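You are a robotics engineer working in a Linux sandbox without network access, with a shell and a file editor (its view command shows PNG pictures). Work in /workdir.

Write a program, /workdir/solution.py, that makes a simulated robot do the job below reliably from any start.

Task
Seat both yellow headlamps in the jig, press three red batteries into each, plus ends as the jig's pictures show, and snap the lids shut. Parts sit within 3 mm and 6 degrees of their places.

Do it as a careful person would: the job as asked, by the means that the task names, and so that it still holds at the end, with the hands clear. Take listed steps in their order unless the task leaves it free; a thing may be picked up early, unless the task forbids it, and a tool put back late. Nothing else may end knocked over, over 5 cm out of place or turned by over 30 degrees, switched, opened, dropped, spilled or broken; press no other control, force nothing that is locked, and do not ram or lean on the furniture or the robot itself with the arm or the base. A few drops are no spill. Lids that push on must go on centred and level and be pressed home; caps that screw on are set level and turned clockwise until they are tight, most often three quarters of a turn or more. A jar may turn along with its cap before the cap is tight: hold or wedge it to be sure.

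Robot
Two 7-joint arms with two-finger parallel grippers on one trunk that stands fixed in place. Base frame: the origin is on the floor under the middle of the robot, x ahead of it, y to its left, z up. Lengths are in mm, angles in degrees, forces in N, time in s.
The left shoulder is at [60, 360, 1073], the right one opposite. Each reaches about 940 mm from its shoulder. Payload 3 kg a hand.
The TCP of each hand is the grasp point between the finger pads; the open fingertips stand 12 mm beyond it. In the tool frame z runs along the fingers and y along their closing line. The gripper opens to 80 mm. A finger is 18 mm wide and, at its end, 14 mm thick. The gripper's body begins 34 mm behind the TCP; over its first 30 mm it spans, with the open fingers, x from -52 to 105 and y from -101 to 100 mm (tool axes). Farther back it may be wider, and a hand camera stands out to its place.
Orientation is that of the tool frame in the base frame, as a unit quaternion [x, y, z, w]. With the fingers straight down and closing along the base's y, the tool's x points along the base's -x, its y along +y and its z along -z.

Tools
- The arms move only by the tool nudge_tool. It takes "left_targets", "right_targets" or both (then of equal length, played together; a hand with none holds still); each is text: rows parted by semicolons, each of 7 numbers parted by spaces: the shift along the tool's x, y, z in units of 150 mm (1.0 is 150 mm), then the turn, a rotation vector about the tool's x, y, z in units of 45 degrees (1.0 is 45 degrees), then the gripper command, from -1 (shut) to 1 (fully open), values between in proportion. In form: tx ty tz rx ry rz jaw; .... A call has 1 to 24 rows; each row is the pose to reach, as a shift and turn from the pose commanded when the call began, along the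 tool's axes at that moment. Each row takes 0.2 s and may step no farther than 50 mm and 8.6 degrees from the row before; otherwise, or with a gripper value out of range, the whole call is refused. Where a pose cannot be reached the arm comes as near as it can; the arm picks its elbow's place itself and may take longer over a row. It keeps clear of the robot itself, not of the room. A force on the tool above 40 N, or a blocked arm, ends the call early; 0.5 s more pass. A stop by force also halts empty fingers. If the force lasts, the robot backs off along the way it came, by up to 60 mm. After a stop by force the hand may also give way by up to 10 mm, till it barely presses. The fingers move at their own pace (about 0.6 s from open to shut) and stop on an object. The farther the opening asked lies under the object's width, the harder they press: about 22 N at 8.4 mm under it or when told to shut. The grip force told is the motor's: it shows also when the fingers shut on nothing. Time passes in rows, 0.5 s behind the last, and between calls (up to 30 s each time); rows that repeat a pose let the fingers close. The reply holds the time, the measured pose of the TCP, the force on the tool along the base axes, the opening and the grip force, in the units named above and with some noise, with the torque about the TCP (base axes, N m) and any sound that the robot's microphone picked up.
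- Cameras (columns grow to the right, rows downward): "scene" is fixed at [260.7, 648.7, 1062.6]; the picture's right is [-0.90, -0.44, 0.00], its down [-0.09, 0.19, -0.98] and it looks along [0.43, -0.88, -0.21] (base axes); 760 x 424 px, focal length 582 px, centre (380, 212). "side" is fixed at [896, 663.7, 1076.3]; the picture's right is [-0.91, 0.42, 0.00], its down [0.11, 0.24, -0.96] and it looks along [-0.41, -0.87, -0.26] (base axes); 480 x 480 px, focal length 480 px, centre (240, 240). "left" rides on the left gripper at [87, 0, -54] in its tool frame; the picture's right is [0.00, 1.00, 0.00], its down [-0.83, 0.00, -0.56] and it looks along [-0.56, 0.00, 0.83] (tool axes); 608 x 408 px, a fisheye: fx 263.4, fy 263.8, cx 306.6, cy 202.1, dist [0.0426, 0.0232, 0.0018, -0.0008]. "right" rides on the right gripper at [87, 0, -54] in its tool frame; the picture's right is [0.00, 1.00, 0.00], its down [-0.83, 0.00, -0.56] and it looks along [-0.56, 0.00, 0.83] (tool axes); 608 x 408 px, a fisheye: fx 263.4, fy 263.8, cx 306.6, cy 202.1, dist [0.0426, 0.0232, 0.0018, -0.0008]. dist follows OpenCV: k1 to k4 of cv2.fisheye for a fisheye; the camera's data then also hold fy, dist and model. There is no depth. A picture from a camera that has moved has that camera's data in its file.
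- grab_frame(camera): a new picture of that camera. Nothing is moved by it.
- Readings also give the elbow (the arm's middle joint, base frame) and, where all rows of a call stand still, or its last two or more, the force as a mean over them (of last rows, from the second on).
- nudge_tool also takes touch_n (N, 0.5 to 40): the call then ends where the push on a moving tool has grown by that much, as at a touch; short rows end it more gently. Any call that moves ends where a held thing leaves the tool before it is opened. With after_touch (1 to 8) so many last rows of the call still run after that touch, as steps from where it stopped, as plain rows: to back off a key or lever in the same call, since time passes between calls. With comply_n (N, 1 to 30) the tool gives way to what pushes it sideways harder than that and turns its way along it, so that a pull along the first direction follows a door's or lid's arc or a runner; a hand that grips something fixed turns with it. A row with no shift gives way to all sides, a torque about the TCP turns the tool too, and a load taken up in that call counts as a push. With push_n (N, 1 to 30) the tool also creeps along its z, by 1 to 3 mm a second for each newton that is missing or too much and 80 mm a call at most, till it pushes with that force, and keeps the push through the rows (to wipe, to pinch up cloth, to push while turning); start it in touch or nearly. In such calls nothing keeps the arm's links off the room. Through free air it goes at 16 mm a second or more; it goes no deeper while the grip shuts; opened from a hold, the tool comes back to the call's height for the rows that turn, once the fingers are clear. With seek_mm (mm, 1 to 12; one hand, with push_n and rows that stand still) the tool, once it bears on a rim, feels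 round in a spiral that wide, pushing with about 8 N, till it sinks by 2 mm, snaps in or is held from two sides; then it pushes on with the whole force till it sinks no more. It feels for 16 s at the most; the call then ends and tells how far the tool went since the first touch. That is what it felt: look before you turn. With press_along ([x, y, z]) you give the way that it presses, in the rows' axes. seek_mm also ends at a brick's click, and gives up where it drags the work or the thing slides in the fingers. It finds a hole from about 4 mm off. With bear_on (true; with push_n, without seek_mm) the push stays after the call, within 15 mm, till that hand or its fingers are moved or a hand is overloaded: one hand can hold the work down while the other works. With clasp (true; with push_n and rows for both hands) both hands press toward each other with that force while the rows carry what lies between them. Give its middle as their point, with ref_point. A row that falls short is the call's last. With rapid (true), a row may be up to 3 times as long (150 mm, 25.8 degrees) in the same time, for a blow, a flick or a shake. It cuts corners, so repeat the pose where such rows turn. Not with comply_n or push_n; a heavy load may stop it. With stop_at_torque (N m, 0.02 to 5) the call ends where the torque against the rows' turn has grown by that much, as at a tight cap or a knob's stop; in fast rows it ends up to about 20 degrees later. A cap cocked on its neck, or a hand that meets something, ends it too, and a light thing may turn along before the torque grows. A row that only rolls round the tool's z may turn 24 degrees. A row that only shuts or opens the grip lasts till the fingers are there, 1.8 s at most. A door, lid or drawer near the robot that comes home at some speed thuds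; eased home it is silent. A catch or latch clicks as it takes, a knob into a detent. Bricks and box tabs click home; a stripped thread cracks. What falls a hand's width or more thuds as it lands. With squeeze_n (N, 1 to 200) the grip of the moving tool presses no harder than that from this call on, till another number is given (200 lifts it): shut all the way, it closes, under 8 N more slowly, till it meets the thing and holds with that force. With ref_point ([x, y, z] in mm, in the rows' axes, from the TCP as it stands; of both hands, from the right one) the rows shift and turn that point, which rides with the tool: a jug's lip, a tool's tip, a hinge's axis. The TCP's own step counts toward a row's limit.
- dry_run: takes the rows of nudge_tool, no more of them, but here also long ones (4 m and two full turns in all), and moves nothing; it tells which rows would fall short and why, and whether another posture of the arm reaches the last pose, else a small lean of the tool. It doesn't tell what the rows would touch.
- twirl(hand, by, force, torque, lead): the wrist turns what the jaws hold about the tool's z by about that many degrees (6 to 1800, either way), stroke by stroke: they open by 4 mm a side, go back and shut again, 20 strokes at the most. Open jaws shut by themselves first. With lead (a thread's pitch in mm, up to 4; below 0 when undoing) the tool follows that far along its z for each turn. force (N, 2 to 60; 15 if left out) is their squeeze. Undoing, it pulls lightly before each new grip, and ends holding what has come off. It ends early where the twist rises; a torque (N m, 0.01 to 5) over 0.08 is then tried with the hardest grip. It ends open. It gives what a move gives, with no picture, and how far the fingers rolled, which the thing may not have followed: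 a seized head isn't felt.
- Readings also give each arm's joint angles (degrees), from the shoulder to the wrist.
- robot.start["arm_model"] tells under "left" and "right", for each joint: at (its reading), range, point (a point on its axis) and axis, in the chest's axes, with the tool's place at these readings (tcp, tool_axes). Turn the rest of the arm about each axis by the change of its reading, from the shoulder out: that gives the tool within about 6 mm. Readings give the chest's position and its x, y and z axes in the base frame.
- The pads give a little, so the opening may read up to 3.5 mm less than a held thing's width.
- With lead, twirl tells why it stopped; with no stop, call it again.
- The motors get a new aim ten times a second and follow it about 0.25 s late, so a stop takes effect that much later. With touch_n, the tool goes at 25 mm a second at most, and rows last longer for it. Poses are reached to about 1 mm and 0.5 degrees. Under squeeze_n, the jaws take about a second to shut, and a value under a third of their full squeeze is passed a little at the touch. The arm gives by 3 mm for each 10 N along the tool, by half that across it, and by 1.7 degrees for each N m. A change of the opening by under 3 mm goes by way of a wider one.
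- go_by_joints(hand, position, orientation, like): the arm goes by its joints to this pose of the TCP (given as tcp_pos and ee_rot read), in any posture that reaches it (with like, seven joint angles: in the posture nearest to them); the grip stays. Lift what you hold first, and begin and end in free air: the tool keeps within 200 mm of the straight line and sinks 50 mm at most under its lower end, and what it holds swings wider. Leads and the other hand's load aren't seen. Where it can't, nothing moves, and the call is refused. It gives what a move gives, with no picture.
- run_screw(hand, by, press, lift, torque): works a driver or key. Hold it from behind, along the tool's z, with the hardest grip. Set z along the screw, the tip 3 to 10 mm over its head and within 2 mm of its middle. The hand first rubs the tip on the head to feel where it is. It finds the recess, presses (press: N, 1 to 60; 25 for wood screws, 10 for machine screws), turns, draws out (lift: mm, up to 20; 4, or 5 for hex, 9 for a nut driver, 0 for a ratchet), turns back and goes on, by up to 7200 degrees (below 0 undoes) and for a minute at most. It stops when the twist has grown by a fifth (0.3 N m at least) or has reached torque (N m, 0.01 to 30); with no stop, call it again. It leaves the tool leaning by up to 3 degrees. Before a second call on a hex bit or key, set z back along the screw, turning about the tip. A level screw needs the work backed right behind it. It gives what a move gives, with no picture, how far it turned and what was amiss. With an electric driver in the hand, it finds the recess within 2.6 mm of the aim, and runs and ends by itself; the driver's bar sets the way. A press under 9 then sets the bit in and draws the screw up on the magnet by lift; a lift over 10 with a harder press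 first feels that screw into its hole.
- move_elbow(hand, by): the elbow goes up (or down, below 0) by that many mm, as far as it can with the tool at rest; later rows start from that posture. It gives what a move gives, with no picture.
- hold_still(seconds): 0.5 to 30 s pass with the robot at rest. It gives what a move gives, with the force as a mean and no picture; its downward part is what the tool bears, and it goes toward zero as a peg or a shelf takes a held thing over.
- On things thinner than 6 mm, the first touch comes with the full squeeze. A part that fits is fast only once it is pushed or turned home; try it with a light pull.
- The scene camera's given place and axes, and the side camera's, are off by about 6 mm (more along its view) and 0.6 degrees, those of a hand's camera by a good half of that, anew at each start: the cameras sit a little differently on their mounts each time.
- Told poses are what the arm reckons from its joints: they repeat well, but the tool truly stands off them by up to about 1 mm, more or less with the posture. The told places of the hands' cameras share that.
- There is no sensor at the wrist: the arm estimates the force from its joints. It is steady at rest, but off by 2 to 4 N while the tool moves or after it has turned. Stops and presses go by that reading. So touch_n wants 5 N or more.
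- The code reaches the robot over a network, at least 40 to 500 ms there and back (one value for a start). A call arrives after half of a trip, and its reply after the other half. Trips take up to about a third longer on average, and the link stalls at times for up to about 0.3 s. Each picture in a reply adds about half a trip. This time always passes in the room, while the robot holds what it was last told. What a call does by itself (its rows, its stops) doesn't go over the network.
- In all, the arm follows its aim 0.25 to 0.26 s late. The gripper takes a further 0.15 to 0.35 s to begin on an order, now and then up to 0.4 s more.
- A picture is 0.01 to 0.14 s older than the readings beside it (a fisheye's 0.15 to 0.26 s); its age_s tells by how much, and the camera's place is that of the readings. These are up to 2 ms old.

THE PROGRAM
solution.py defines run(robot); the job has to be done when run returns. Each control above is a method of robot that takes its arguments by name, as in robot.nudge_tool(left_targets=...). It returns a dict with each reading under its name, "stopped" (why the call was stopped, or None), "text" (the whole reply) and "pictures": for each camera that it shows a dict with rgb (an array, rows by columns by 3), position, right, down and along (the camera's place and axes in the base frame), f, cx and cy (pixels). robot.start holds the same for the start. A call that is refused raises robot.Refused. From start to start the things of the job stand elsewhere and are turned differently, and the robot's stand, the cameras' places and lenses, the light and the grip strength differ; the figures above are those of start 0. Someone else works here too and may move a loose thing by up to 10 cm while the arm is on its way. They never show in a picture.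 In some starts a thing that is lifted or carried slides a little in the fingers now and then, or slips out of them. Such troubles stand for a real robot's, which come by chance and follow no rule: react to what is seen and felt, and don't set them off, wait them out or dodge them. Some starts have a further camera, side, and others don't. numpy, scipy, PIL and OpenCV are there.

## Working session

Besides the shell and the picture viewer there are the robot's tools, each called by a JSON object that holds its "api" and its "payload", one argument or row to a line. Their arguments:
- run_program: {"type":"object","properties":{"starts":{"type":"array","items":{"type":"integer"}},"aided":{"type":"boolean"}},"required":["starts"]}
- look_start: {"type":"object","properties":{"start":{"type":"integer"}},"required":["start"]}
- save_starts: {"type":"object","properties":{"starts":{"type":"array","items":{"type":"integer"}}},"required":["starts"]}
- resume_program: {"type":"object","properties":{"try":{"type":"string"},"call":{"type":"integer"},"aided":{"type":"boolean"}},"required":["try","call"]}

Start 0 reads:
t: 0.0
left_tcp_pos: [645.1, 183.3, 1057.9]
left_ee_rot: [0.001, 1.0, 0.0, 0.0]
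left_ft_force: [0.0, 0.0, 0.0]
left_torque: [0.0, 0.0, 0.0]
left_gripper_width: 80.0
left_grip_force: 0.0
left_joint angles: [11.6, 11.6, 5.6, 105.5, -1.3, 62.9, 17.6]
left_elbow: [199.0, 322.9, 1366.1]
right_tcp_pos: [509.8, -323.5, 1099.7]
right_ee_rot: [0.0, 1.0, 0.0, 0.0]
right_ft_force: [0.0, 0.0, 0.0]
right_torque: [0.0, 0.0, 0.0]
right_gripper_width: 80.0
right_grip_force: 0.1
right_joint angles: [0.0, -17.9, 4.3, 133.6, 1.5, 64.2, 3.4]
right_elbow: [41.0, -354.2, 1399.1]
chest position: [0.2, -0.1, 1073.0]
chest axes: [[1.0, 0.0, 0.0], [0.0, 1.0, 0.0], [0.0, 0.0, 1.0]]
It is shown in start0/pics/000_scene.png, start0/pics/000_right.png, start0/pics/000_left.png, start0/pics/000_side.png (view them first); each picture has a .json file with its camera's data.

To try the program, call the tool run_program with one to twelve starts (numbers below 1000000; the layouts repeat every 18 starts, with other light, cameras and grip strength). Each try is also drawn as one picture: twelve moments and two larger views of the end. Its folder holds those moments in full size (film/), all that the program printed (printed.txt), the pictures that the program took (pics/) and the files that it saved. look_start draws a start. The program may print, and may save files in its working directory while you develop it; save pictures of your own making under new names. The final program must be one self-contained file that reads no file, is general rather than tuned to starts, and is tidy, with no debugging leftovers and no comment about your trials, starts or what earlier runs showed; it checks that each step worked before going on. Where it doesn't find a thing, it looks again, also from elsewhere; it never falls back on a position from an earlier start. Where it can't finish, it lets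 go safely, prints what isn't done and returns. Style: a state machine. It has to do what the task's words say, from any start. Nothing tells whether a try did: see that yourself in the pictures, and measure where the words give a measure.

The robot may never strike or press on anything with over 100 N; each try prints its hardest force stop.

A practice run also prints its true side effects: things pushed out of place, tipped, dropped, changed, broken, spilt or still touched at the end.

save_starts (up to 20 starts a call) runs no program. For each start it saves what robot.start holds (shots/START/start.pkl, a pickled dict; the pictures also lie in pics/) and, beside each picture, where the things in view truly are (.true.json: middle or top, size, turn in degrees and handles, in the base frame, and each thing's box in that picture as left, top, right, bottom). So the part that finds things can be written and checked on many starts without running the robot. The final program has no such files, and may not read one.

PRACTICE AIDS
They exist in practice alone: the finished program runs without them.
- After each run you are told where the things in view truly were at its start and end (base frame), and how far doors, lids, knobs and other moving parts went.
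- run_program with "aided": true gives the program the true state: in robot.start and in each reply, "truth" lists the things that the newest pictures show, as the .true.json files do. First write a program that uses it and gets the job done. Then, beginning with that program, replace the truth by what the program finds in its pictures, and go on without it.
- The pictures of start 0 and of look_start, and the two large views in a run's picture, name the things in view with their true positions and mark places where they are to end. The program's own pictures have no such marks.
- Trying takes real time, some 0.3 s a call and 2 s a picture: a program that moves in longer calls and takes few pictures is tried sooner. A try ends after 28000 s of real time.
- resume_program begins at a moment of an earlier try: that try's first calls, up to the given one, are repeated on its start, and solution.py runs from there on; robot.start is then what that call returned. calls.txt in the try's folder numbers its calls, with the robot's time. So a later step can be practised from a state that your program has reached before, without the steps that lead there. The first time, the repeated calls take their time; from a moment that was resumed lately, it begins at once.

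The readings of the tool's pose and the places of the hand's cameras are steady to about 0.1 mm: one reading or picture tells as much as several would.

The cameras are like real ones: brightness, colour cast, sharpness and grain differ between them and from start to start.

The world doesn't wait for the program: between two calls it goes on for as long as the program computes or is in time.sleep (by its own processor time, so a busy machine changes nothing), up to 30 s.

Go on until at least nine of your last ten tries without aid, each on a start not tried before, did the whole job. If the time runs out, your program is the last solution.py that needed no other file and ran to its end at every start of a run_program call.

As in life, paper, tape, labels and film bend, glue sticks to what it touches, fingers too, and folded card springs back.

```bash
cd /workdir; ls -laR . | head -60; cat start0/pics/*.json
```

```text
.:
total 16
drwxr-xr-x  4 agent agent 4096 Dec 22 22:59 .
drwxr-xr-x 22 root  root  4096 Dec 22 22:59 ..
drwxr-xr-x  2 agent agent 4096 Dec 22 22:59 pics
drwxr-xr-x  3 agent agent 4096 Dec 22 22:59 start0

./pics:
total 8
drwxr-xr-x 2 agent agent 4096 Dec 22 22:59 .
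drwxr-xr-x 4 agent agent 4096 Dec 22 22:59 ..

./start0:
total 12
drwxr-xr-x 3 agent agent 4096 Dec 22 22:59 .
drwxr-xr-x 4 agent agent 4096 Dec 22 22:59 ..
drwxr-xr-x 2 agent agent 4096 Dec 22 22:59 pics

./start0/pics:
total 1472
drwxr-xr-x 2 agent agent   4096 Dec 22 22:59 .
drwxr-xr-x 3 agent agent   4096 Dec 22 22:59 ..
-rw-r--r-- 1 agent agent    267 Jan  1  1970 000_left.json
-rw-r--r-- 1 agent agent 363573 Jan  1  1970 000_left.png
-rw-r--r-- 1 agent agent    267 Jan  1  1970 000_right.json
-rw-r--r-- 1 agent agent 326094 Jan  1  1970 000_right.png
-rw-r--r-- 1 agent agent    195 Jan  1  1970 000_scene.json
-rw-r--r-- 1 agent agent 478420 Jan  1  1970 000_scene.png
-rw-r--r-- 1 agent agent    194 Jan  1  1970 000_side.json
-rw-r--r-- 1 agent agent 307899 Jan  1  1970 000_side.png
{"position": [558.5, 184.1, 1111.6], "right": [0.0014, 1.0, -0.0], "down": [0.8271, -0.0011, 0.5621], "along": [0.5621, -0.0008, -0.8271], "f": 263.4, "cx": 306.6, "cy": 202.1, "fy": 263.8, "dist": [0.0426, 0.0232, 0.0018, -0.0008], "model": "fisheye", "age_s": 0.17}{"position": [423.3, -324.4, 1152.1], "right": [0.0002, 1.0, 0.0002], "down": [0.8271, -0.0003, 0.562], "along": [0.562, 0.0001, -0.8271], "f": 263.4, "cx": 306.6, "cy": 202.1, "fy": 263.8, "dist": [0.0426, 0.0232, 0.0018, -0.0008], "model": "fisheye", "age_s": 0.18}{"position": [260.7, 648.7, 1062.6], "right": [-0.8992, -0.4376, 0.0], "down": [-0.0925, 0.1901, -0.9774], "along": [0.4277, -0.8788, -0.2114], "f": 582.5, "cx": 380.0, "cy": 212.0, "age_s": 0.1}{"position": [896.0, 663.7, 1076.3], "right": [-0.906, 0.4233, 0.0], "down": [0.1115, 0.2387, -0.9647], "along": [-0.4083, -0.874, -0.2635], "f": 479.5, "cx": 240.0, "cy": 240.0, "age_s": 0.082}
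```

View /workdir/start0/pics/000_scene.png

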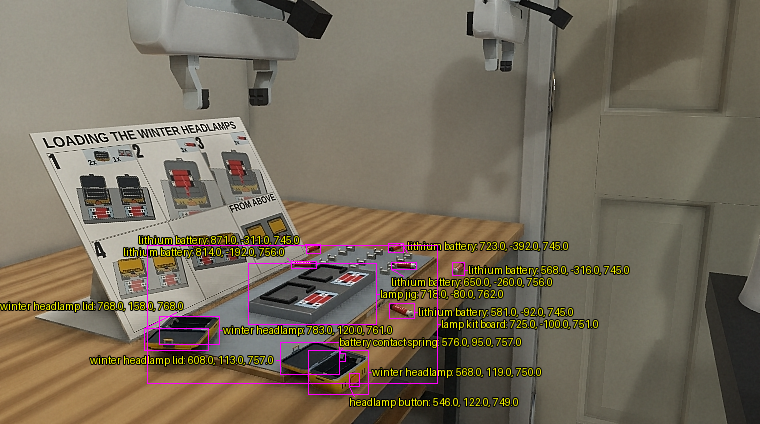

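View /workdir/start0/pics/000_right.png

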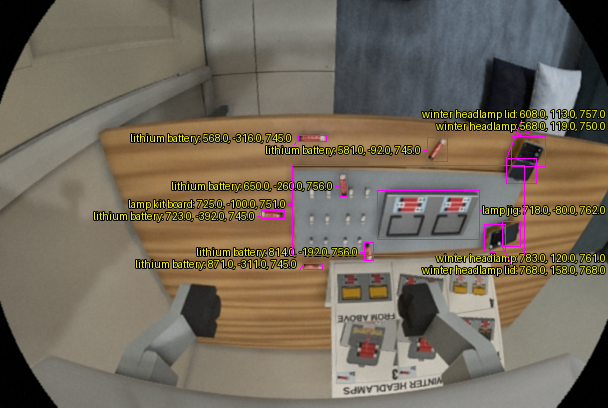

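View /workdir/start0/pics/000_left.png

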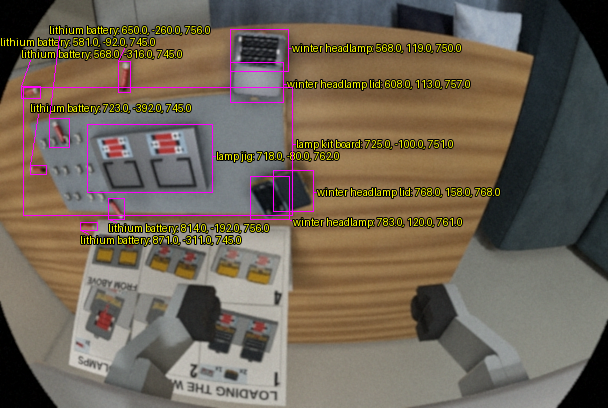

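View /workdir/start0/pics/000_side.png

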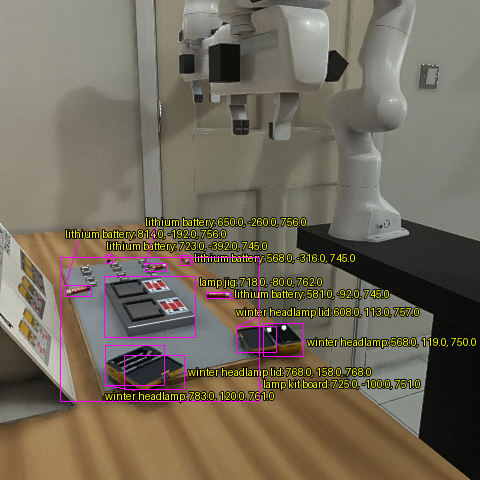

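{"api": "save_starts", "payload": {
  "starts": [0,1,2,3,4,5,6,7,8,9,10,11,12,13,14,15,16,17]
}}

```text
shots/0: start.pkl, pics/000_scene.true.json, pics/000_right.true.json, pics/000_left.true.json, pics/000_side.true.json
shots/1: start.pkl, pics/000_scene.true.json, pics/000_right.true.json, pics/000_left.true.json, pics/000_side.true.json
shots/2: start.pkl, pics/000_scene.true.json, pics/000_right.true.json, pics/000_left.true.json, pics/000_side.true.json
shots/3: start.pkl, pics/000_scene.true.json, pics/000_right.true.json, pics/000_left.true.json, pics/000_side.true.json
shots/4: start.pkl, pics/000_scene.true.json, pics/000_right.true.json, pics/000_left.true.json, pics/000_side.true.json
shots/5: start.pkl, pics/000_scene.true.json, pics/000_right.true.json, pics/000_left.true.json, pics/000_side.true.json
shots/6: start.pkl, pics/000_scene.true.json, pics/000_right.true.json, pics/000_left.true.json, pics/000_side.true.json
shots/7: start.pkl, pics/000_scene.true.json, pics/000_right.true.json, pics/000_left.true.json, pics/000_side.true.json
shots/8: start.pkl, pics/000_scene.true.json, pics/000_right.true.json, pics/000_left.true.json, pics/000_side.true.json
shots/9: start.pkl, pics/000_scene.true.json, pics/000_right.true.json, pics/000_left.true.json, pics/000_side.true.json
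shots/10: start.pkl, pics/000_scene.true.json, pics/000_right.true.json, pics/000_left.true.json, pics/000_side.true.json
shots/11: start.pkl, pics/000_scene.true.json, pics/000_right.true.json, pics/000_left.true.json, pics/000_side.true.json
shots/12: start.pkl, pics/000_scene.true.json, pics/000_right.true.json, pics/000_left.true.json, pics/000_side.true.json
shots/13: start.pkl, pics/000_scene.true.json, pics/000_right.true.json, pics/000_left.true.json, pics/000_side.true.json
shots/14: start.pkl, pics/000_scene.true.json, pics/000_right.true.json, pics/000_left.true.json, pics/000_side.true.json
shots/15: start.pkl, pics/000_scene.true.json, pics/000_right.true.json, pics/000_left.true.json, pics/000_side.true.json
shots/16: start.pkl, pics/000_scene.true.json, pics/000_right.true.json, pics/000_left.true.json, pics/000_side.true.json
shots/17: start.pkl, pics/000_scene.true.json, pics/000_right.true.json, pics/000_left.true.json, pics/000_side.true.json
```

```bash
cd /workdir; nproc; free -g; python3 -c "
import sys,numpy,scipy,cv2,PIL
print(sys.version,numpy.__version__,scipy.__version__,cv2.__version__,PIL.__version__)"; pip list 2>/dev/null
```

```text
2
               total        used        free      shared  buff/cache   available
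Mem:               3           0           3           0           0           3
Swap:              0           0           0
3.13.15 (main, Aug  5 2026, 12:25:43) [GCC 15.3.0] 2.3.5 1.16.1 4.12.0 12.3.0
```

```bash
cd /workdir; ls shots/0 shots/0/pics; cat shots/0/pics/000_right.true.json; echo; python3 -c "
import pickle
s=pickle.load(open('shots/0/start.pkl','rb'))
for k,v in s.items():
    if k=='pictures':
        for c,p in v.items(): print(c,{a:(b if a!='rgb' else b.shape) for a,b in p.items()})
    else: print(k,repr(v))
"
```

```text
shots/0:
pics
start.pkl

shots/0/pics:
000_left.json
000_left.png
000_left.true.json
000_right.json
000_right.png
000_right.true.json
000_scene.json
000_scene.png
000_scene.true.json
000_side.json
000_side.png
000_side.true.json
{"time_s": 0.0, "things": [{"name": "winter headlamp", "centre": [568.0, 119.0, 750.0], "size": [66.0, 42.0, 21.0], "yaw": 82.0, "tilt": 0, "foot_top_z": [740.0, 761.0], "box": [511, 136, 545, 166]}, {"name": "lithium battery", "centre": [723.0, -392.0, 745.0], "size": [44.0, 10.0, 10.0], "yaw": -98.0, "tilt": 0, "foot_top_z": [740.0, 750.0], "box": [261, 210, 284, 218]}, {"name": "lithium battery", "centre": [568.0, -316.0, 745.0], "size": [44.0, 10.0, 10.0], "yaw": 91.0, "tilt": 0, "foot_top_z": [740.0, 750.0], "box": [298, 135, 326, 141]}, {"name": "lithium battery", "centre": [814.0, -192.0, 756.0], "size": [44.0, 10.0, 10.0], "yaw": 16.0, "tilt": 0, "foot_top_z": [751.0, 761.0], "box": [364, 242, 373, 260]}, {"name": "winter headlamp", "centre": [783.0, 120.0, 761.0], "size": [66.0, 42.0, 21.0], "yaw": -159.0, "tilt": 0, "foot_top_z": [751.0, 772.0], "box": [484, 224, 505, 251]}, {"name": "lithium battery", "centre": [581.0, -92.0, 745.0], "size": [44.0, 10.0, 10.0], "yaw": 155.0, "tilt": 0, "foot_top_z":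 [740.0, 750.0], "box": [427, 137, 447, 161]}, {"name": "lithium battery", "centre": [871.0, -311.0, 745.0], "size": [44.0, 10.0, 10.0], "yaw": 83.0, "tilt": 41, "foot_top_z": [738.0, 752.0], "box": [303, 263, 322, 269]}, {"name": "lithium battery", "centre": [650.0, -260.0, 756.0], "size": [44.0, 10.0, 10.0], "yaw": -170.0, "tilt": 0, "foot_top_z": [751.0, 761.0], "box": [339, 173, 347, 196]}, {"name": "winter headlamp lid", "centre": [608.0, 113.0, 757.0], "handles": [[631.0, 110.0, 759.0]], "moves": "turns", "axis": [0.14, 0.99, 0.0], "pivot": [588.0, 116.0, 761.0], "now": 180.0, "shut_open": [0.0, 180.0], "box": [506, 158, 536, 183]}, {"name": "winter headlamp lid", "centre": [768.0, 158.0, 768.0], "handles": [[760.0, 179.0, 770.0]], "moves": "turns", "axis": [-0.93, -0.36, 0.0], "pivot": [776.0, 139.0, 772.0], "now": 180.0, "shut_open": [0.0, 180.0], "box": [502, 221, 520, 246]}, {"name": "battery contact spring", "centre": [576.0, 95.0, 757.0], "moves": "slides", "axis": [-0.14, -0.99, 0.0], "now": -0.0, "shut_open": [0.0, 3.0]}, {"name": "headlamp button", "centre": [546.0, 122.0, 749.0], "moves": "slides", "axis": [0.99, -0.14, 0.0], "now": -0.0, "shut_open": [0.0, 2.0]}, {"name": "lamp jig", "centre": [718.0, -80.0, 762.0], "size": [200.0, 105.0, 22.0], "yaw": -90.0, "tilt": 0, "foot_top_z": [751.0, 772.0], "box": [377, 190, 479, 239]}, {"name": "lamp kit board", "centre": [725.0, -100.0, 751.0], "size": [500.0, 210.0, 22.0], "yaw": -90.0, "tilt": 0, "foot_top_z": [740.0, 762.0], "box": [292, 165, 524, 255]}]}
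stopped None
text 't: 0.0\nleft_tcp_pos: [645.1, 183.3, 1057.9]\nleft_ee_rot: [0.001, 1.0, 0.0, 0.0]\nleft_ft_force: [0.0, 0.0, 0.0]\nleft_torque: [0.0, 0.0, 0.0]\nleft_gripper_width: 80.0\nleft_grip_force: 0.0\nleft_joint angles: [11.6, 11.6, 5.6, 105.5, -1.3, 62.9, 17.6]\nleft_elbow: [199.0, 322.9, 1366.1]\nright_tcp_pos: [509.8, -323.5, 1099.7]\nright_ee_rot: [0.0, 1.0, 0.0, 0.0]\nright_ft_force: [0.0, 0.0, 0.0]\nright_torque: [0.0, 0.0, 0.0]\nright_gripper_width: 80.0\nright_grip_force: 0.1\nright_joint angles: [0.0, -17.9, 4.3, 133.6, 1.5, 64.2, 3.4]\nright_elbow: [41.0, -354.2, 1399.1]\nchest position: [0.2, -0.1, 1073.0]\nchest axes: [[1.0, 0.0, 0.0], [0.0, 1.0, 0.0], [0.0, 0.0, 1.0]]'
t 0.0
left_tcp_pos [645.1, 183.3, 1057.9]
left_ee_rot [0.001, 1.0, 0.0, 0.0]
left_ft_force [0.0, 0.0, 0.0]
left_torque [0.0, 0.0, 0.0]
left_gripper_width 80.0
left_grip_force 0.0
left_joint angles [11.6, 11.6, 5.6, 105.5, -1.3, 62.9, 17.6]
left_elbow [199.0, 322.9, 1366.1]
right_tcp_pos [509.8, -323.5, 1099.7]
right_ee_rot [0.0, 1.0, 0.0, 0.0]
right_ft_force [0.0, 0.0, 0.0]
right_torque [0.0, 0.0, 0.0]
right_gripper_width 80.0
right_grip_force 0.1
right_joint angles [0.0, -17.9, 4.3, 133.6, 1.5, 64.2, 3.4]
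right_elbow [41.0, -354.2, 1399.1]
chest position [0.2, -0.1, 1073.0]
chest axes [[1.0, 0.0, 0.0], [0.0, 1.0, 0.0], [0.0, 0.0, 1.0]]
scene {'position': array([ 260.7,  648.7, 1062.6]), 'right': array([-0.8992, -0.4376,  0.    ]), 'down': array([-0.0925,  0.1901, -0.9774]), 'along': array([ 0.4277, -0.8788, -0.2114]), 'f': 582.5, 'cx': 380.0, 'cy': 212.0, 'age_s': 0.1, 'rgb': (424, 760, 3)}
right {'position': array([ 423.3, -324.4, 1152.1]), 'right': array([2.e-04, 1.e+00, 2.e-04]), 'down': array([ 8.271e-01, -3.000e-04,  5.620e-01]), 'along': array([ 5.620e-01,  1.000e-04, -8.271e-01]), 'f': 263.4, 'cx': 306.6, 'cy': 202.1, 'fy': 263.8, 'dist': array([ 0.0426,  0.0232,  0.0018, -0.0008]), 'model': 'fisheye', 'age_s': 0.18, 'rgb': (408, 608, 3)}
left {'position': array([ 558.5,  184.1, 1111.6]), 'right': array([ 0.0014,  1.    , -0.    ]), 'down': array([ 0.8271, -0.0011,  0.5621]), 'along': array([ 5.621e-01, -8.000e-04, -8.271e-01]), 'f': 263.4, 'cx': 306.6, 'cy': 202.1, 'fy': 263.8, 'dist': array([ 0.0426,  0.0232,  0.0018, -0.0008]), 'model': 'fisheye', 'age_s': 0.17, 'rgb': (408, 608, 3)}
side {'position': array([ 896. ,  663.7, 1076.3]), 'right': array([-0.906 ,  0.4233,  0.    ]), 'down': array([ 0.1115,  0.2387, -0.9647]), 'along': array([-0.4083, -0.874 , -0.2635]), 'f': 479.5, 'cx': 240.0, 'cy': 240.0, 'age_s': 0.082, 'rgb': (480, 480, 3)}
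arm_model {'left': {'at': [11.58, 11.56, 5.63, 105.55, -1.26, 62.95, 17.61], 'range': [[-164.0, 164.0], [-99.0, 99.0], [-164.0, 164.0], [6.0, 174.0], [-164.0, 164.0], [-33.0, 179.0], [-209.0, 119.0]], 'point': [[60.0, 360.0, 0.0], [60.0, 360.0, 0.0], [122.1, 347.3, 309.6], [199.2, 323.2, 293.1], [561.4, 209.8, 191.9], [561.4, 209.8, 191.9], [645.2, 183.1, 84.9]], 'axis': [[0.0, 0.0, -1.0], [0.2008, 0.9796, 0.0], [-0.1964, 0.0402, -0.9797], [0.2939, 0.9556, -0.0197], [-0.8486, 0.2703, 0.4548], [0.3035, 0.9528, 0.0], [0.0, 0.0, 1.0]], 'slides': [False, False, False, False, False, False, False], 'tcp': [645.2, 183.1, -15.1], 'tool_axes': [[-1.0, 0.0011, 0.0], [0.0011, 1.0, 0.0], [0.0, 0.0, -1.0]]}, 'right': {'at': [-0.04, -17.9, 4.33, 133.6, 1.48, 64.25, 3.43], 'range': [[-164.0, 164.0], [-99.0, 99.0], [-164.0, 164.0], [6.0, 174.0], [-164.0, 164.0], [-33.0, 179.0], [-209.0, 119.0]], 'point': [[60.0, -360.0, 0.0], [60.0, -360.0, 0.0], [-37.1, -359.9, 300.7], [41.2, -353.8, 326.0], [422.1, -328.7, 233.5], [422.1, -328.7, 233.5], [509.9, -323.4, 126.5]], 'axis': [[0.0, 0.0, 1.0], [0.0006, 1.0, 0.0], [-0.3073, 0.0002, 0.9516], [-0.0713, 0.9972, -0.0232], [0.8991, 0.0542, -0.4343], [-0.0601, 0.9982, 0.0001], [0.0002, 0.0001, -1.0]], 'slides': [False, False, False, False, False, False, False], 'tcp': [509.9, -323.4, 26.5], 'tool_axes': [[-1.0, -0.0002, -0.0002], [-0.0002, 1.0, 0.0001], [0.0002, 0.0001, -1.0]]}}
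```

```bash
cd /workdir; mkdir -p tmp; python3 -c "
import pickle,json,glob,cv2,numpy as np
for i in range(18):
    s=pickle.load(open(f'shots/{i}/start.pkl','rb'))
    print('==',i,[k for k in ('scene','side','left','right') if k in s], s['left_tcp_pos'],s['right_tcp_pos'], s['chest position'])
    seen={}
    for f in glob.glob(f'shots/{i}/pics/*.true.json'):
        for t in json.load(open(f))['things']:
            seen[(t['name'],tuple(t['centre']))]=t
    for k in sorted(seen):
        t=seen[k]
        if t['name'] in('battery contact spring','headlamp button'): continue
        print('   ',t['name'],t['centre'],t.get('size'),t.get('yaw'),t.get('tilt'),t.get('foot_top_z'),t.get('now',''))
"
```

```text
== 0 [] [645.1, 183.3, 1057.9] [509.8, -323.5, 1099.7] [0.2, -0.1, 1073.0]
    lamp jig [718.0, -80.0, 762.0] [200.0, 105.0, 22.0] -90.0 0 [751.0, 772.0] 
    lamp kit board [725.0, -100.0, 751.0] [500.0, 210.0, 22.0] -90.0 0 [740.0, 762.0] 
    lithium battery [568.0, -316.0, 745.0] [44.0, 10.0, 10.0] 91.0 0 [740.0, 750.0] 
    lithium battery [581.0, -92.0, 745.0] [44.0, 10.0, 10.0] 155.0 0 [740.0, 750.0] 
    lithium battery [650.0, -260.0, 756.0] [44.0, 10.0, 10.0] -170.0 0 [751.0, 761.0] 
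    lithium battery [723.0, -392.0, 745.0] [44.0, 10.0, 10.0] -98.0 0 [740.0, 750.0] 
    lithium battery [814.0, -192.0, 756.0] [44.0, 10.0, 10.0] 16.0 0 [751.0, 761.0] 
    lithium battery [871.0, -311.0, 745.0] [44.0, 10.0, 10.0] 83.0 41 [738.0, 752.0] 
    winter headlamp [568.0, 119.0, 750.0] [66.0, 42.0, 21.0] 82.0 0 [740.0, 761.0] 
    winter headlamp [783.0, 120.0, 761.0] [66.0, 42.0, 21.0] -159.0 0 [751.0, 772.0] 
    winter headlamp lid [608.0, 113.0, 757.0] None None None None 180.0
    winter headlamp lid [768.0, 158.0, 768.0] None None None None 180.0
== 1 [] [511.7, 258.3, 1054.6] [601.3, -152.5, 1034.4] [-0.1, 0.1, 1073.0]
    lamp jig [718.0, 120.0, 762.0] [200.0, 105.0, 22.0] -90.0 0 [751.0, 772.0] 
    lamp kit board [725.0, 100.0, 751.0] [500.0, 210.0, 22.0] -90.0 0 [740.0, 762.0] 
    lithium battery [591.0, -144.0, 745.0] [44.0, 10.0, 10.0] 125.0 150 [738.0, 752.0] 
    lithium battery [679.0, -187.0, 745.0] [44.0, 10.0, 10.0] -141.0 0 [740.0, 750.0] 
    lithium battery [795.0, -140.0, 756.0] [44.0, 10.0, 10.0] 138.0 30 [749.0, 763.0] 
    lithium battery [799.0, 186.0, 756.0] [44.0, 10.0, 10.0] 120.0 0 [751.0, 761.0] 
    lithium battery [817.0, 117.0, 756.0] [44.0, 10.0, 10.0] 147.0 0 [751.0, 761.0] 
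    lithium battery [818.0, -189.0, 745.0] [44.0, 10.0, 10.0] 149.0 0 [740.0, 750.0] 
    winter headlamp [571.0, 156.0, 750.0] [66.0, 42.0, 21.0] 50.0 0 [740.0, 761.0] 
    winter headlamp [635.0, 379.0, 751.0] [66.0, 42.0, 21.0] -22.0 1 [740.0, 762.0] 
    winter headlamp lid [602.0, 130.0, 757.0] None None None None 180.0
    winter headlamp lid [619.0, 341.0, 758.0] None None None None 180.0
== 2 [] [541.3, 227.1, 996.9] [491.8, -153.6, 1086.1] [0.1, -0.1, 1073.0]
    lamp jig [768.0, -30.0, 762.0] [200.0, 105.0, 22.0] -90.0 0 [751.0, 772.0] 
    lamp kit board [775.0, -50.0, 751.0] [500.0, 210.0, 22.0] -90.0 0 [740.0, 762.0] 
    lithium battery [624.0, -29.0, 745.0] [44.0, 10.0, 10.0] -95.0 0 [740.0, 750.0] 
    lithium battery [652.0, -155.0, 745.0] [44.0, 10.0, 10.0] -105.0 0 [740.0, 750.0] 
    lithium battery [756.0, -260.0, 756.0] [44.0, 10.0, 10.0] -105.0 30 [749.0, 763.0] 
    lithium battery [799.0, -323.0, 745.0] [44.0, 10.0, 10.0] 143.0 0 [740.0, 750.0] 
    lithium battery [857.0, -1.0, 756.0] [44.0, 10.0, 10.0] -93.0 0 [751.0, 761.0] 
    lithium battery [914.0, -275.0, 745.0] [44.0, 10.0, 10.0] -92.0 60 [738.0, 752.0] 
    winter headlamp [682.0, 224.0, 756.0] [66.0, 42.0, 21.0] 164.0 18 [739.0, 773.0] 
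    winter headlamp [804.0, 209.0, 759.0] [66.0, 42.0, 21.0] 142.0 18 [737.0, 781.0] 
    winter headlamp lid [694.0, 263.0, 750.0] None None None None 179.7
    winter headlamp lid [831.0, 242.0, 755.0] None None None None 180.0
== 3 [] [507.6, 196.2, 1033.8] [522.8, -278.5, 1083.2] [-0.0, -0.2, 1073.1]
    lamp jig [718.0, 20.0, 762.0] [200.0, 105.0, 22.0] -90.0 0 [751.0, 772.0] 
    lamp kit board [725.0, 0.0, 751.0] [500.0, 210.0, 22.0] -90.0 0 [740.0, 762.0] 
    lithium battery [582.0, -188.0, 745.0] [44.0, 10.0, 10.0] 90.0 0 [740.0, 750.0] 
    lithium battery [596.0, -114.0, 745.0] [44.0, 10.0, 10.0] -86.0 0 [740.0, 750.0] 
    lithium battery [640.0, -243.0, 756.0] [44.0, 10.0, 10.0] -40.0 0 [751.0, 761.0] 
    lithium battery [693.0, -285.0, 745.0] [44.0, 10.0, 10.0] -12.0 0 [740.0, 750.0] 
    lithium battery [702.0, -244.0, 756.0] [44.0, 10.0, 10.0] 179.0 0 [751.0, 761.0] 
    lithium battery [754.0, -298.0, 745.0] [44.0, 10.0, 10.0] -66.0 0 [740.0, 750.0] 
    winter headlamp [615.0, -13.0, 760.0] [66.0, 42.0, 21.0] -111.0 21 [739.0, 782.0] 
    winter headlamp [732.0, 278.0, 756.0] [66.0, 42.0, 21.0] -89.0 12 [739.0, 773.0] 
    winter headlamp lid [577.0, 3.0, 753.0] None None None None 179.9
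    winter headlamp lid [690.0, 278.0, 762.0] None None None None 180.0
== 4 [] [532.7, 250.5, 1010.3] [497.8, -188.0, 1061.6] [0.1, -0.2, 1072.9]
    lamp jig [718.0, 20.0, 762.0] [200.0, 105.0, 22.0] -90.0 0 [751.0, 772.0] 
    lamp kit board [725.0, 0.0, 751.0] [500.0, 210.0, 22.0] -90.0 0 [740.0, 762.0] 
    lithium battery [563.0, 53.0, 745.0] [44.0, 10.0, 10.0] -176.0 0 [740.0, 750.0] 
    lithium battery [600.0, -120.0, 745.0] [44.0, 10.0, 10.0] 82.0 0 [740.0, 750.0] 
    lithium battery [601.0, -266.0, 745.0] [44.0, 10.0, 10.0] -51.0 0 [740.0, 750.0] 
    lithium battery [623.0, -175.0, 756.0] [44.0, 10.0, 10.0] 53.0 0 [751.0, 761.0] 
    lithium battery [661.0, -298.0, 745.0] [44.0, 10.0, 10.0] -28.0 0 [740.0, 750.0] 
    lithium battery [705.0, -159.0, 756.0] [44.0, 10.0, 10.0] 142.0 0 [751.0, 761.0] 
    winter headlamp [644.0, 279.0, 756.0] [66.0, 42.0, 21.0] 63.0 13 [739.0, 774.0] 
    winter headlamp [823.0, 258.0, 759.0] [66.0, 42.0, 21.0] -159.0 20 [738.0, 780.0] 
    winter headlamp lid [682.0, 262.0, 763.0] None None None None 180.0
    winter headlamp lid [807.0, 296.0, 752.0] None None None None 179.7
== 5 [] [549.5, 262.2, 1071.5] [556.9, -164.4, 1038.5] [-0.1, -0.0, 1073.2]
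    lamp jig [718.0, 20.0, 762.0] [200.0, 105.0, 22.0] -90.0 0 [751.0, 772.0] 
    lamp kit board [725.0, 0.0, 751.0] [500.0, 210.0, 22.0] -90.0 0 [740.0, 762.0] 
    lithium battery [580.0, 50.0, 745.0] [44.0, 10.0, 10.0] 147.0 0 [740.0, 750.0] 
    lithium battery [621.0, -94.0, 756.0] [44.0, 10.0, 10.0] 23.0 0 [751.0, 761.0] 
    lithium battery [644.0, -272.0, 745.0] [44.0, 10.0, 10.0] 1.0 0 [740.0, 750.0] 
    lithium battery [702.0, -262.0, 745.0] [44.0, 10.0, 10.0] 5.0 0 [740.0, 750.0] 
    lithium battery [818.0, -19.0, 756.0] [44.0, 10.0, 10.0] -166.0 0 [751.0, 761.0] 
    lithium battery [823.0, -212.0, 756.0] [44.0, 10.0, 10.0] -98.0 0 [751.0, 761.0] 
    winter headlamp [653.0, 227.0, 761.0] [66.0, 42.0, 21.0] 116.0 0 [751.0, 772.0] 
    winter headlamp [792.0, 260.0, 758.0] [66.0, 42.0, 21.0] 13.0 22 [738.0, 779.0] 
    winter headlamp lid [690.0, 245.0, 768.0] None None None None 180.0
    winter headlamp lid [802.0, 225.0, 779.0] None None None None 180.0
== 6 [] [589.1, 372.7, 1030.1] [530.7, -189.1, 992.7] [-0.0, 0.1, 1072.9]
    lamp jig [717.0, 20.0, 762.0] [200.0, 105.0, 22.0] -90.0 0 [751.0, 772.0] 
    lamp kit board [725.0, 0.0, 751.0] [500.0, 210.0, 22.0] -90.0 0 [740.0, 762.0] 
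    lithium battery [586.0, 161.0, 745.0] [44.0, 10.0, 10.0] -147.0 0 [740.0, 750.0] 
    lithium battery [591.0, -82.0, 745.0] [44.0, 10.0, 10.0] 75.0 0 [740.0, 750.0] 
    lithium battery [739.0, -230.0, 756.0] [44.0, 10.0, 10.0] -103.0 0 [751.0, 761.0] 
    lithium battery [746.0, -297.0, 745.0] [44.0, 10.0, 10.0] 158.0 0 [740.0, 750.0] 
    lithium battery [819.0, -126.0, 756.0] [44.0, 10.0, 10.0] -105.0 0 [751.0, 761.0] 
    lithium battery [821.0, -262.0, 745.0] [44.0, 10.0, 10.0] 9.0 0 [740.0, 750.0] 
    winter headlamp [646.0, 286.0, 751.0] [66.0, 42.0, 21.0] -119.0 1 [740.0, 762.0] 
    winter headlamp [777.0, 277.0, 750.0] [66.0, 42.0, 21.0] -169.0 0 [740.0, 761.0] 
    winter headlamp lid [610.0, 306.0, 757.0] None None None None 180.0
    winter headlamp lid [769.0, 317.0, 757.0] None None None None 180.0
== 7 [] [583.6, 198.3, 1066.3] [490.7, -235.2, 1044.2] [-0.1, 0.0, 1073.0]
    lamp jig [718.0, -80.0, 762.0] [200.0, 105.0, 22.0] -90.0 0 [751.0, 772.0] 
    lamp kit board [725.0, -100.0, 751.0] [500.0, 210.0, 22.0] -90.0 0 [740.0, 762.0] 
    lithium battery [590.0, -185.0, 745.0] [44.0, 10.0, 10.0] 54.0 0 [740.0, 750.0] 
    lithium battery [623.0, -74.0, 756.0] [44.0, 10.0, 10.0] 25.0 0 [751.0, 761.0] 
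    lithium battery [637.0, -194.0, 756.0] [44.0, 10.0, 10.0] -61.0 0 [751.0, 761.0] 
    lithium battery [712.0, 56.0, 756.0] [44.0, 10.0, 10.0] -33.0 0 [751.0, 761.0] 
    lithium battery [770.0, -389.0, 745.0] [44.0, 10.0, 10.0] -110.0 0 [740.0, 750.0] 
    lithium battery [825.0, -304.0, 756.0] [44.0, 10.0, 10.0] 75.0 0 [751.0, 761.0] 
    winter headlamp [617.0, 80.0, 761.0] [66.0, 42.0, 21.0] 46.0 0 [751.0, 772.0] 
    winter headlamp [804.0, 96.0, 761.0] [66.0, 42.0, 21.0] 177.0 0 [751.0, 772.0] 
    winter headlamp lid [646.0, 51.0, 768.0] None None None None 180.0
    winter headlamp lid [806.0, 137.0, 768.0] None None None None 180.0
== 8 [] [561.1, 283.3, 990.8] [515.2, -222.0, 1010.8] [0.0, 0.1, 1073.0]
    lamp jig [718.0, -30.0, 762.0] [200.0, 105.0, 22.0] -90.0 0 [751.0, 772.0] 
    lamp kit board [725.0, -50.0, 751.0] [500.0, 210.0, 22.0] -90.0 0 [740.0, 762.0] 
    lithium battery [560.0, -68.0, 745.0] [44.0, 10.0, 10.0] 76.0 0 [740.0, 750.0] 
    lithium battery [584.0, 1.0, 745.0] [44.0, 10.0, 10.0] -92.0 0 [740.0, 750.0] 
    lithium battery [588.0, -115.0, 745.0] [44.0, 10.0, 10.0] 20.0 0 [740.0, 750.0] 
    lithium battery [590.0, -178.0, 745.0] [44.0, 10.0, 10.0] 72.0 150 [738.0, 752.0] 
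    lithium battery [604.0, -64.0, 751.0] [44.0, 10.0, 10.0] 163.0 17 [740.0, 763.0] 
    lithium battery [825.0, -296.0, 756.0] [44.0, 10.0, 10.0] -179.0 0 [751.0, 761.0] 
    winter headlamp [654.0, 170.0, 761.0] [66.0, 42.0, 21.0] 46.0 0 [751.0, 772.0] 
    winter headlamp [791.0, 193.0, 761.0] [66.0, 42.0, 21.0] 24.0 0 [751.0, 772.0] 
    winter headlamp lid [684.0, 141.0, 768.0] None None None None 180.0
    winter headlamp lid [808.0, 155.0, 768.0] None None None None 180.0
== 9 [] [471.7, 213.6, 1050.3] [549.2, -165.3, 1020.3] [-0.0, 0.1, 1072.9]
    lamp jig [818.0, 70.0, 762.0] [200.0, 105.0, 22.0] -90.0 0 [751.0, 772.0] 
    lamp kit board [825.0, 50.0, 751.0] [500.0, 210.0, 22.0] -90.0 0 [740.0, 762.0] 
    lithium battery [665.0, 77.0, 745.0] [44.0, 10.0, 10.0] 48.0 0 [740.0, 750.0] 
    lithium battery [667.0, -40.0, 745.0] [44.0, 10.0, 10.0] 58.0 0 [740.0, 750.0] 
    lithium battery [668.0, -176.0, 745.0] [44.0, 10.0, 10.0] -67.0 0 [740.0, 750.0] 
    lithium battery [732.0, -50.0, 756.0] [44.0, 10.0, 10.0] 6.0 0 [751.0, 761.0] 
    lithium battery [763.0, -82.0, 756.0] [44.0, 10.0, 10.0] 16.0 0 [751.0, 761.0] 
    lithium battery [786.0, -158.0, 756.0] [44.0, 10.0, 10.0] -32.0 0 [751.0, 761.0] 
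    winter headlamp [668.0, 274.0, 750.0] [66.0, 42.0, 21.0] 63.0 0 [740.0, 761.0] 
    winter headlamp [816.0, 253.0, 761.0] [66.0, 42.0, 21.0] 27.0 0 [751.0, 772.0] 
    winter headlamp lid [704.0, 255.0, 757.0] None None None None 180.0
== 10 [] [452.7, 289.2, 1092.3] [532.5, -123.9, 1028.2] [0.0, 0.0, 1072.8]
    lamp jig [717.0, 70.0, 762.0] [200.0, 105.0, 22.0] -90.0 0 [751.0, 772.0] 
    lamp kit board [725.0, 50.0, 751.0] [500.0, 210.0, 22.0] -90.0 0 [740.0, 762.0] 
    lithium battery [568.0, -120.0, 745.0] [44.0, 10.0, 10.0] 93.0 0 [740.0, 750.0] 
    lithium battery [592.0, 107.0, 745.0] [44.0, 10.0, 10.0] -118.0 30 [738.0, 752.0] 
    lithium battery [598.0, -2.0, 745.0] [44.0, 10.0, 10.0] -142.0 0 [740.0, 750.0] 
    lithium battery [704.0, -104.0, 756.0] [44.0, 10.0, 10.0] 69.0 0 [751.0, 761.0] 
    lithium battery [718.0, -182.0, 756.0] [44.0, 10.0, 10.0] 2.0 0 [751.0, 761.0] 
    lithium battery [801.0, -213.0, 745.0] [44.0, 10.0, 10.0] 3.0 90 [740.0, 750.0] 
    winter headlamp [637.0, 208.0, 762.0] [66.0, 42.0, 21.0] -3.0 0 [751.0, 772.0] 
    winter headlamp [642.0, 307.0, 759.0] [66.0, 42.0, 21.0] -93.0 20 [738.0, 781.0] 
    winter headlamp lid [601.0, 312.0, 765.0] None None None None 180.0
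    winter headlamp lid [635.0, 167.0, 768.0] None None None None 180.0
== 11 [] [624.1, 271.6, 1017.2] [552.4, -201.8, 1008.1] [0.1, 0.0, 1072.9]
    lamp jig [767.0, -30.0, 762.0] [200.0, 105.0, 22.0] -90.0 0 [751.0, 772.0] 
    lamp kit board [775.0, -50.0, 751.0] [500.0, 210.0, 22.0] -90.0 0 [740.0, 762.0] 
    lithium battery [640.0, 48.0, 745.0] [44.0, 10.0, 10.0] 142.0 0 [740.0, 750.0] 
    lithium battery [642.0, -246.0, 745.0] [44.0, 10.0, 10.0] -164.0 0 [740.0, 750.0] 
    lithium battery [748.0, -266.0, 756.0] [44.0, 10.0, 10.0] -151.0 0 [751.0, 761.0] 
    lithium battery [782.0, 132.0, 756.0] [44.0, 10.0, 10.0] -96.0 0 [751.0, 761.0] 
    lithium battery [793.0, -155.0, 756.0] [44.0, 10.0, 10.0] 178.0 0 [751.0, 761.0] 
    lithium battery [879.0, -142.0, 756.0] [44.0, 10.0, 10.0] -105.0 0 [751.0, 761.0] 
    winter headlamp [625.0, -59.0, 750.0] [66.0, 42.0, 21.0] 14.0 0 [740.0, 761.0] 
    winter headlamp [835.0, 238.0, 750.0] [66.0, 42.0, 21.0] -120.0 0 [740.0, 761.0] 
    winter headlamp lid [635.0, -99.0, 757.0] None None None None 180.0
    winter headlamp lid [800.0, 259.0, 757.0] None None None None 180.0
== 12 [] [449.5, 268.7, 1053.1] [548.1, -137.8, 1096.8] [-0.2, -0.1, 1073.0]
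    lamp jig [718.0, 20.0, 762.0] [200.0, 105.0, 22.0] -90.0 0 [751.0, 772.0] 
    lamp kit board [725.0, 0.0, 751.0] [500.0, 210.0, 22.0] -90.0 0 [740.0, 762.0] 
    lithium battery [603.0, -69.0, 745.0] [44.0, 10.0, 10.0] -56.0 0 [740.0, 750.0] 
    lithium battery [610.0, -191.0, 752.0] [44.0, 10.0, 10.0] 166.0 40 [738.0, 767.0] 
    lithium battery [631.0, -138.0, 756.0] [44.0, 10.0, 10.0] 30.0 0 [751.0, 761.0] 
    lithium battery [768.0, -108.0, 756.0] [44.0, 10.0, 10.0] 21.0 0 [751.0, 761.0] 
    lithium battery [799.0, -276.0, 745.0] [44.0, 10.0, 10.0] 167.0 0 [740.0, 750.0] 
    lithium battery [815.0, 82.0, 756.0] [44.0, 10.0, 10.0] 54.0 30 [749.0, 763.0] 
    winter headlamp [630.0, 189.0, 761.0] [66.0, 42.0, 21.0] -89.0 0 [751.0, 772.0] 
    winter headlamp [758.0, 287.0, 750.0] [66.0, 42.0, 21.0] 148.0 0 [740.0, 761.0] 
    winter headlamp lid [589.0, 189.0, 768.0] None None None None 180.0
    winter headlamp lid [779.0, 322.0, 757.0] None None None None 180.0
== 13 [] [463.1, 280.2, 1020.0] [560.9, -124.5, 1075.4] [0.2, -0.1, 1072.8]
    lamp jig [718.0, 70.0, 762.0] [200.0, 105.0, 22.0] -90.0 0 [751.0, 772.0] 
    lamp kit board [725.0, 50.0, 751.0] [500.0, 210.0, 22.0] -90.0 0 [740.0, 762.0] 
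    lithium battery [584.0, 25.0, 745.0] [44.0, 10.0, 10.0] -154.0 0 [740.0, 750.0] 
    lithium battery [621.0, 113.0, 756.0] [44.0, 10.0, 10.0] 155.0 0 [751.0, 761.0] 
    lithium battery [633.0, -162.0, 756.0] [44.0, 10.0, 10.0] 165.0 0 [751.0, 761.0] 
    lithium battery [674.0, -248.0, 745.0] [44.0, 10.0, 10.0] 125.0 0 [740.0, 750.0] 
    lithium battery [755.0, -234.0, 745.0] [44.0, 10.0, 10.0] -86.0 0 [740.0, 750.0] 
    lithium battery [833.0, -222.0, 745.0] [44.0, 10.0, 10.0] -101.0 30 [738.0, 752.0] 
    winter headlamp [641.0, 298.0, 761.0] [66.0, 42.0, 21.0] 69.0 0 [751.0, 772.0] 
    winter headlamp [778.0, 321.0, 756.0] [66.0, 42.0, 21.0] -171.0 19 [739.0, 773.0] 
    winter headlamp lid [679.0, 283.0, 768.0] None None None None 180.0
    winter headlamp lid [771.0, 361.0, 750.0] None None None None 179.1
== 14 [] [594.8, 265.3, 992.4] [527.7, -209.4, 1089.5] [-0.0, 0.1, 1073.2]
    lamp jig [768.0, 70.0, 762.0] [200.0, 105.0, 22.0] -90.0 0 [751.0, 772.0] 
    lamp kit board [775.0, 50.0, 751.0] [500.0, 210.0, 22.0] -90.0 0 [740.0, 762.0] 
    lithium battery [647.0, -1.0, 745.0] [44.0, 10.0, 10.0] 47.0 60 [738.0, 752.0] 
    lithium battery [688.0, -89.0, 756.0] [44.0, 10.0, 10.0] -98.0 0 [751.0, 761.0] 
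    lithium battery [790.0, -184.0, 756.0] [44.0, 10.0, 10.0] 17.0 0 [751.0, 761.0] 
    lithium battery [834.0, 242.0, 756.0] [44.0, 10.0, 10.0] -167.0 0 [751.0, 761.0] 
    lithium battery [843.0, -18.0, 756.0] [44.0, 10.0, 10.0] 105.0 0 [751.0, 761.0] 
    lithium battery [901.0, -181.0, 745.0] [44.0, 10.0, 10.0] 136.0 60 [738.0, 752.0] 
    winter headlamp [646.0, 94.0, 756.0] [66.0, 42.0, 21.0] 136.0 12 [738.0, 775.0] 
    winter headlamp [666.0, 240.0, 761.0] [66.0, 42.0, 21.0] -83.0 22 [742.0, 780.0] 
    winter headlamp lid [626.0, 234.0, 752.0] None None None None 179.9
    winter headlamp lid [673.0, 124.0, 769.0] None None None None 179.9
== 15 [] [628.8, 265.4, 1080.6] [511.4, -244.4, 1027.9] [-0.1, 0.1, 1072.9]
    lamp jig [718.0, -80.0, 762.0] [200.0, 105.0, 22.0] -90.0 0 [751.0, 772.0] 
    lamp kit board [725.0, -100.0, 751.0] [500.0, 210.0, 22.0] -90.0 0 [740.0, 762.0] 
    lithium battery [575.0, -247.0, 745.0] [44.0, 10.0, 10.0] 177.0 0 [740.0, 750.0] 
    lithium battery [578.0, -119.0, 745.0] [44.0, 10.0, 10.0] 71.0 0 [740.0, 750.0] 
    lithium battery [589.0, -36.0, 745.0] [44.0, 10.0, 10.0] 93.0 0 [740.0, 750.0] 
    lithium battery [627.0, -94.0, 756.0] [44.0, 10.0, 10.0] -133.0 0 [751.0, 761.0] 
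    lithium battery [637.0, -311.0, 756.0] [44.0, 10.0, 10.0] -104.0 0 [751.0, 761.0] 
    lithium battery [684.0, -322.0, 756.0] [44.0, 10.0, 10.0] -171.0 0 [751.0, 761.0] 
    winter headlamp [601.0, 137.0, 757.0] [66.0, 42.0, 21.0] 63.0 15 [738.0, 776.0] 
    winter headlamp [796.0, 138.0, 761.0] [66.0, 42.0, 21.0] 13.0 0 [751.0, 772.0] 
    winter headlamp lid [635.0, 118.0, 773.0] None None None None 180.0
    winter headlamp lid [805.0, 98.0, 768.0] None None None None 180.0
== 16 [] [527.9, 232.1, 994.0] [488.9, -212.8, 1071.3] [-0.1, 0.1, 1073.1]
    lamp jig [718.0, 20.0, 762.0] [200.0, 105.0, 22.0] -90.0 0 [751.0, 772.0] 
    lamp kit board [725.0, 0.0, 751.0] [500.0, 210.0, 22.0] -90.0 0 [740.0, 762.0] 
    lithium battery [599.0, -207.0, 751.0] [44.0, 10.0, 10.0] -16.0 33 [738.0, 763.0] 
    lithium battery [601.0, -48.0, 745.0] [44.0, 10.0, 10.0] 105.0 0 [740.0, 750.0] 
    lithium battery [603.0, -145.0, 745.0] [44.0, 10.0, 10.0] 110.0 0 [740.0, 750.0] 
    lithium battery [753.0, -260.0, 752.0] [44.0, 10.0, 10.0] -67.0 22 [739.0, 765.0] 
    lithium battery [824.0, -291.0, 745.0] [44.0, 10.0, 10.0] -4.0 0 [740.0, 750.0] 
    lithium battery [849.0, -237.0, 745.0] [44.0, 10.0, 10.0] -106.0 120 [738.0, 752.0] 
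    winter headlamp [605.0, 198.0, 758.0] [66.0, 42.0, 21.0] -38.0 15 [738.0, 778.0] 
    winter headlamp [761.0, 188.0, 761.0] [66.0, 42.0, 21.0] 90.0 0 [751.0, 772.0] 
    winter headlamp lid [579.0, 165.0, 758.0] None None None None 180.0
    winter headlamp lid [802.0, 188.0, 768.0] None None None None 180.0
== 17 [] [635.3, 250.9, 1070.0] [588.7, -234.8, 995.8] [-0.2, 0.1, 1073.2]
    headlamp leaflet [944.0, 29.0, 873.0] [420.0, 193.0, 265.0] -89.0 0 [740.0, 1005.0] 
    lamp jig [718.0, 20.0, 762.0] [200.0, 105.0, 22.0] -90.0 0 [751.0, 772.0] 
    lamp kit board [725.0, 0.0, 751.0] [500.0, 210.0, 22.0] -90.0 0 [740.0, 762.0] 
    lithium battery [563.0, -86.0, 745.0] [44.0, 10.0, 10.0] -90.0 0 [740.0, 750.0] 
    lithium battery [565.0, -16.0, 745.0] [44.0, 10.0, 10.0] -59.0 0 [740.0, 750.0] 
    lithium battery [596.0, -260.0, 745.0] [44.0, 10.0, 10.0] -49.0 120 [738.0, 752.0] 
    lithium battery [732.0, -274.0, 745.0] [44.0, 10.0, 10.0] 108.0 0 [740.0, 750.0] 
    lithium battery [811.0, 98.0, 756.0] [44.0, 10.0, 10.0] 78.0 0 [751.0, 761.0] 
    lithium battery [840.0, -247.0, 745.0] [44.0, 10.0, 10.0] 60.0 0 [740.0, 750.0] 
    winter headlamp [561.0, 104.0, 750.0] [66.0, 42.0, 21.0] 83.0 0 [740.0, 761.0] 
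    winter headlamp [707.0, 187.0, 761.0] [66.0, 42.0, 21.0] -67.0 0 [751.0, 772.0] 
    winter headlamp lid [602.0, 99.0, 757.0] None None None None 180.0
    winter headlamp lid [669.0, 171.0, 768.0] None None None None 180.0
```

```bash
cd /workdir; python3 -c "
import pickle,json,glob,cv2,numpy as np
for cam in ('left','right','scene'):
  for b in range(2):
    ims=[]
    for i in range(9*b,9*b+9):
        s=pickle.load(open(f'shots/{i}/start.pkl','rb'))
        im=cv2.resize(s[cam]['rgb'][:,:,::-1].copy(),(608,408)); cv2.putText(im,str(i),(5,30),0,1,(0,255,0),2); ims.append(im)
    cv2.imwrite(f'tmp/m_{cam}{b}.png',np.vstack([np.hstack(ims[k*3:k*3+3]) for k in range(3)]))
s=pickle.load(open(f'shots/0/start.pkl','rb'))
cv2.imwrite('tmp/a.png',cv2.resize(s['scene']['rgb'][110:410,20:480,::-1],None,fx=3.5,fy=3.5,interpolation=cv2.INTER_CUBIC))
"
```

```text
Traceback (most recent call last):
  File "<string>", line 8, in <module>
    im=cv2.resize(s[cam]['rgb'][:,:,::-1].copy(),(608,408)); cv2.putText(im,str(i),(5,30),0,1,(0,255,0),2); ims.append(im)
                  ~^^^^^
KeyError: 'left'
```

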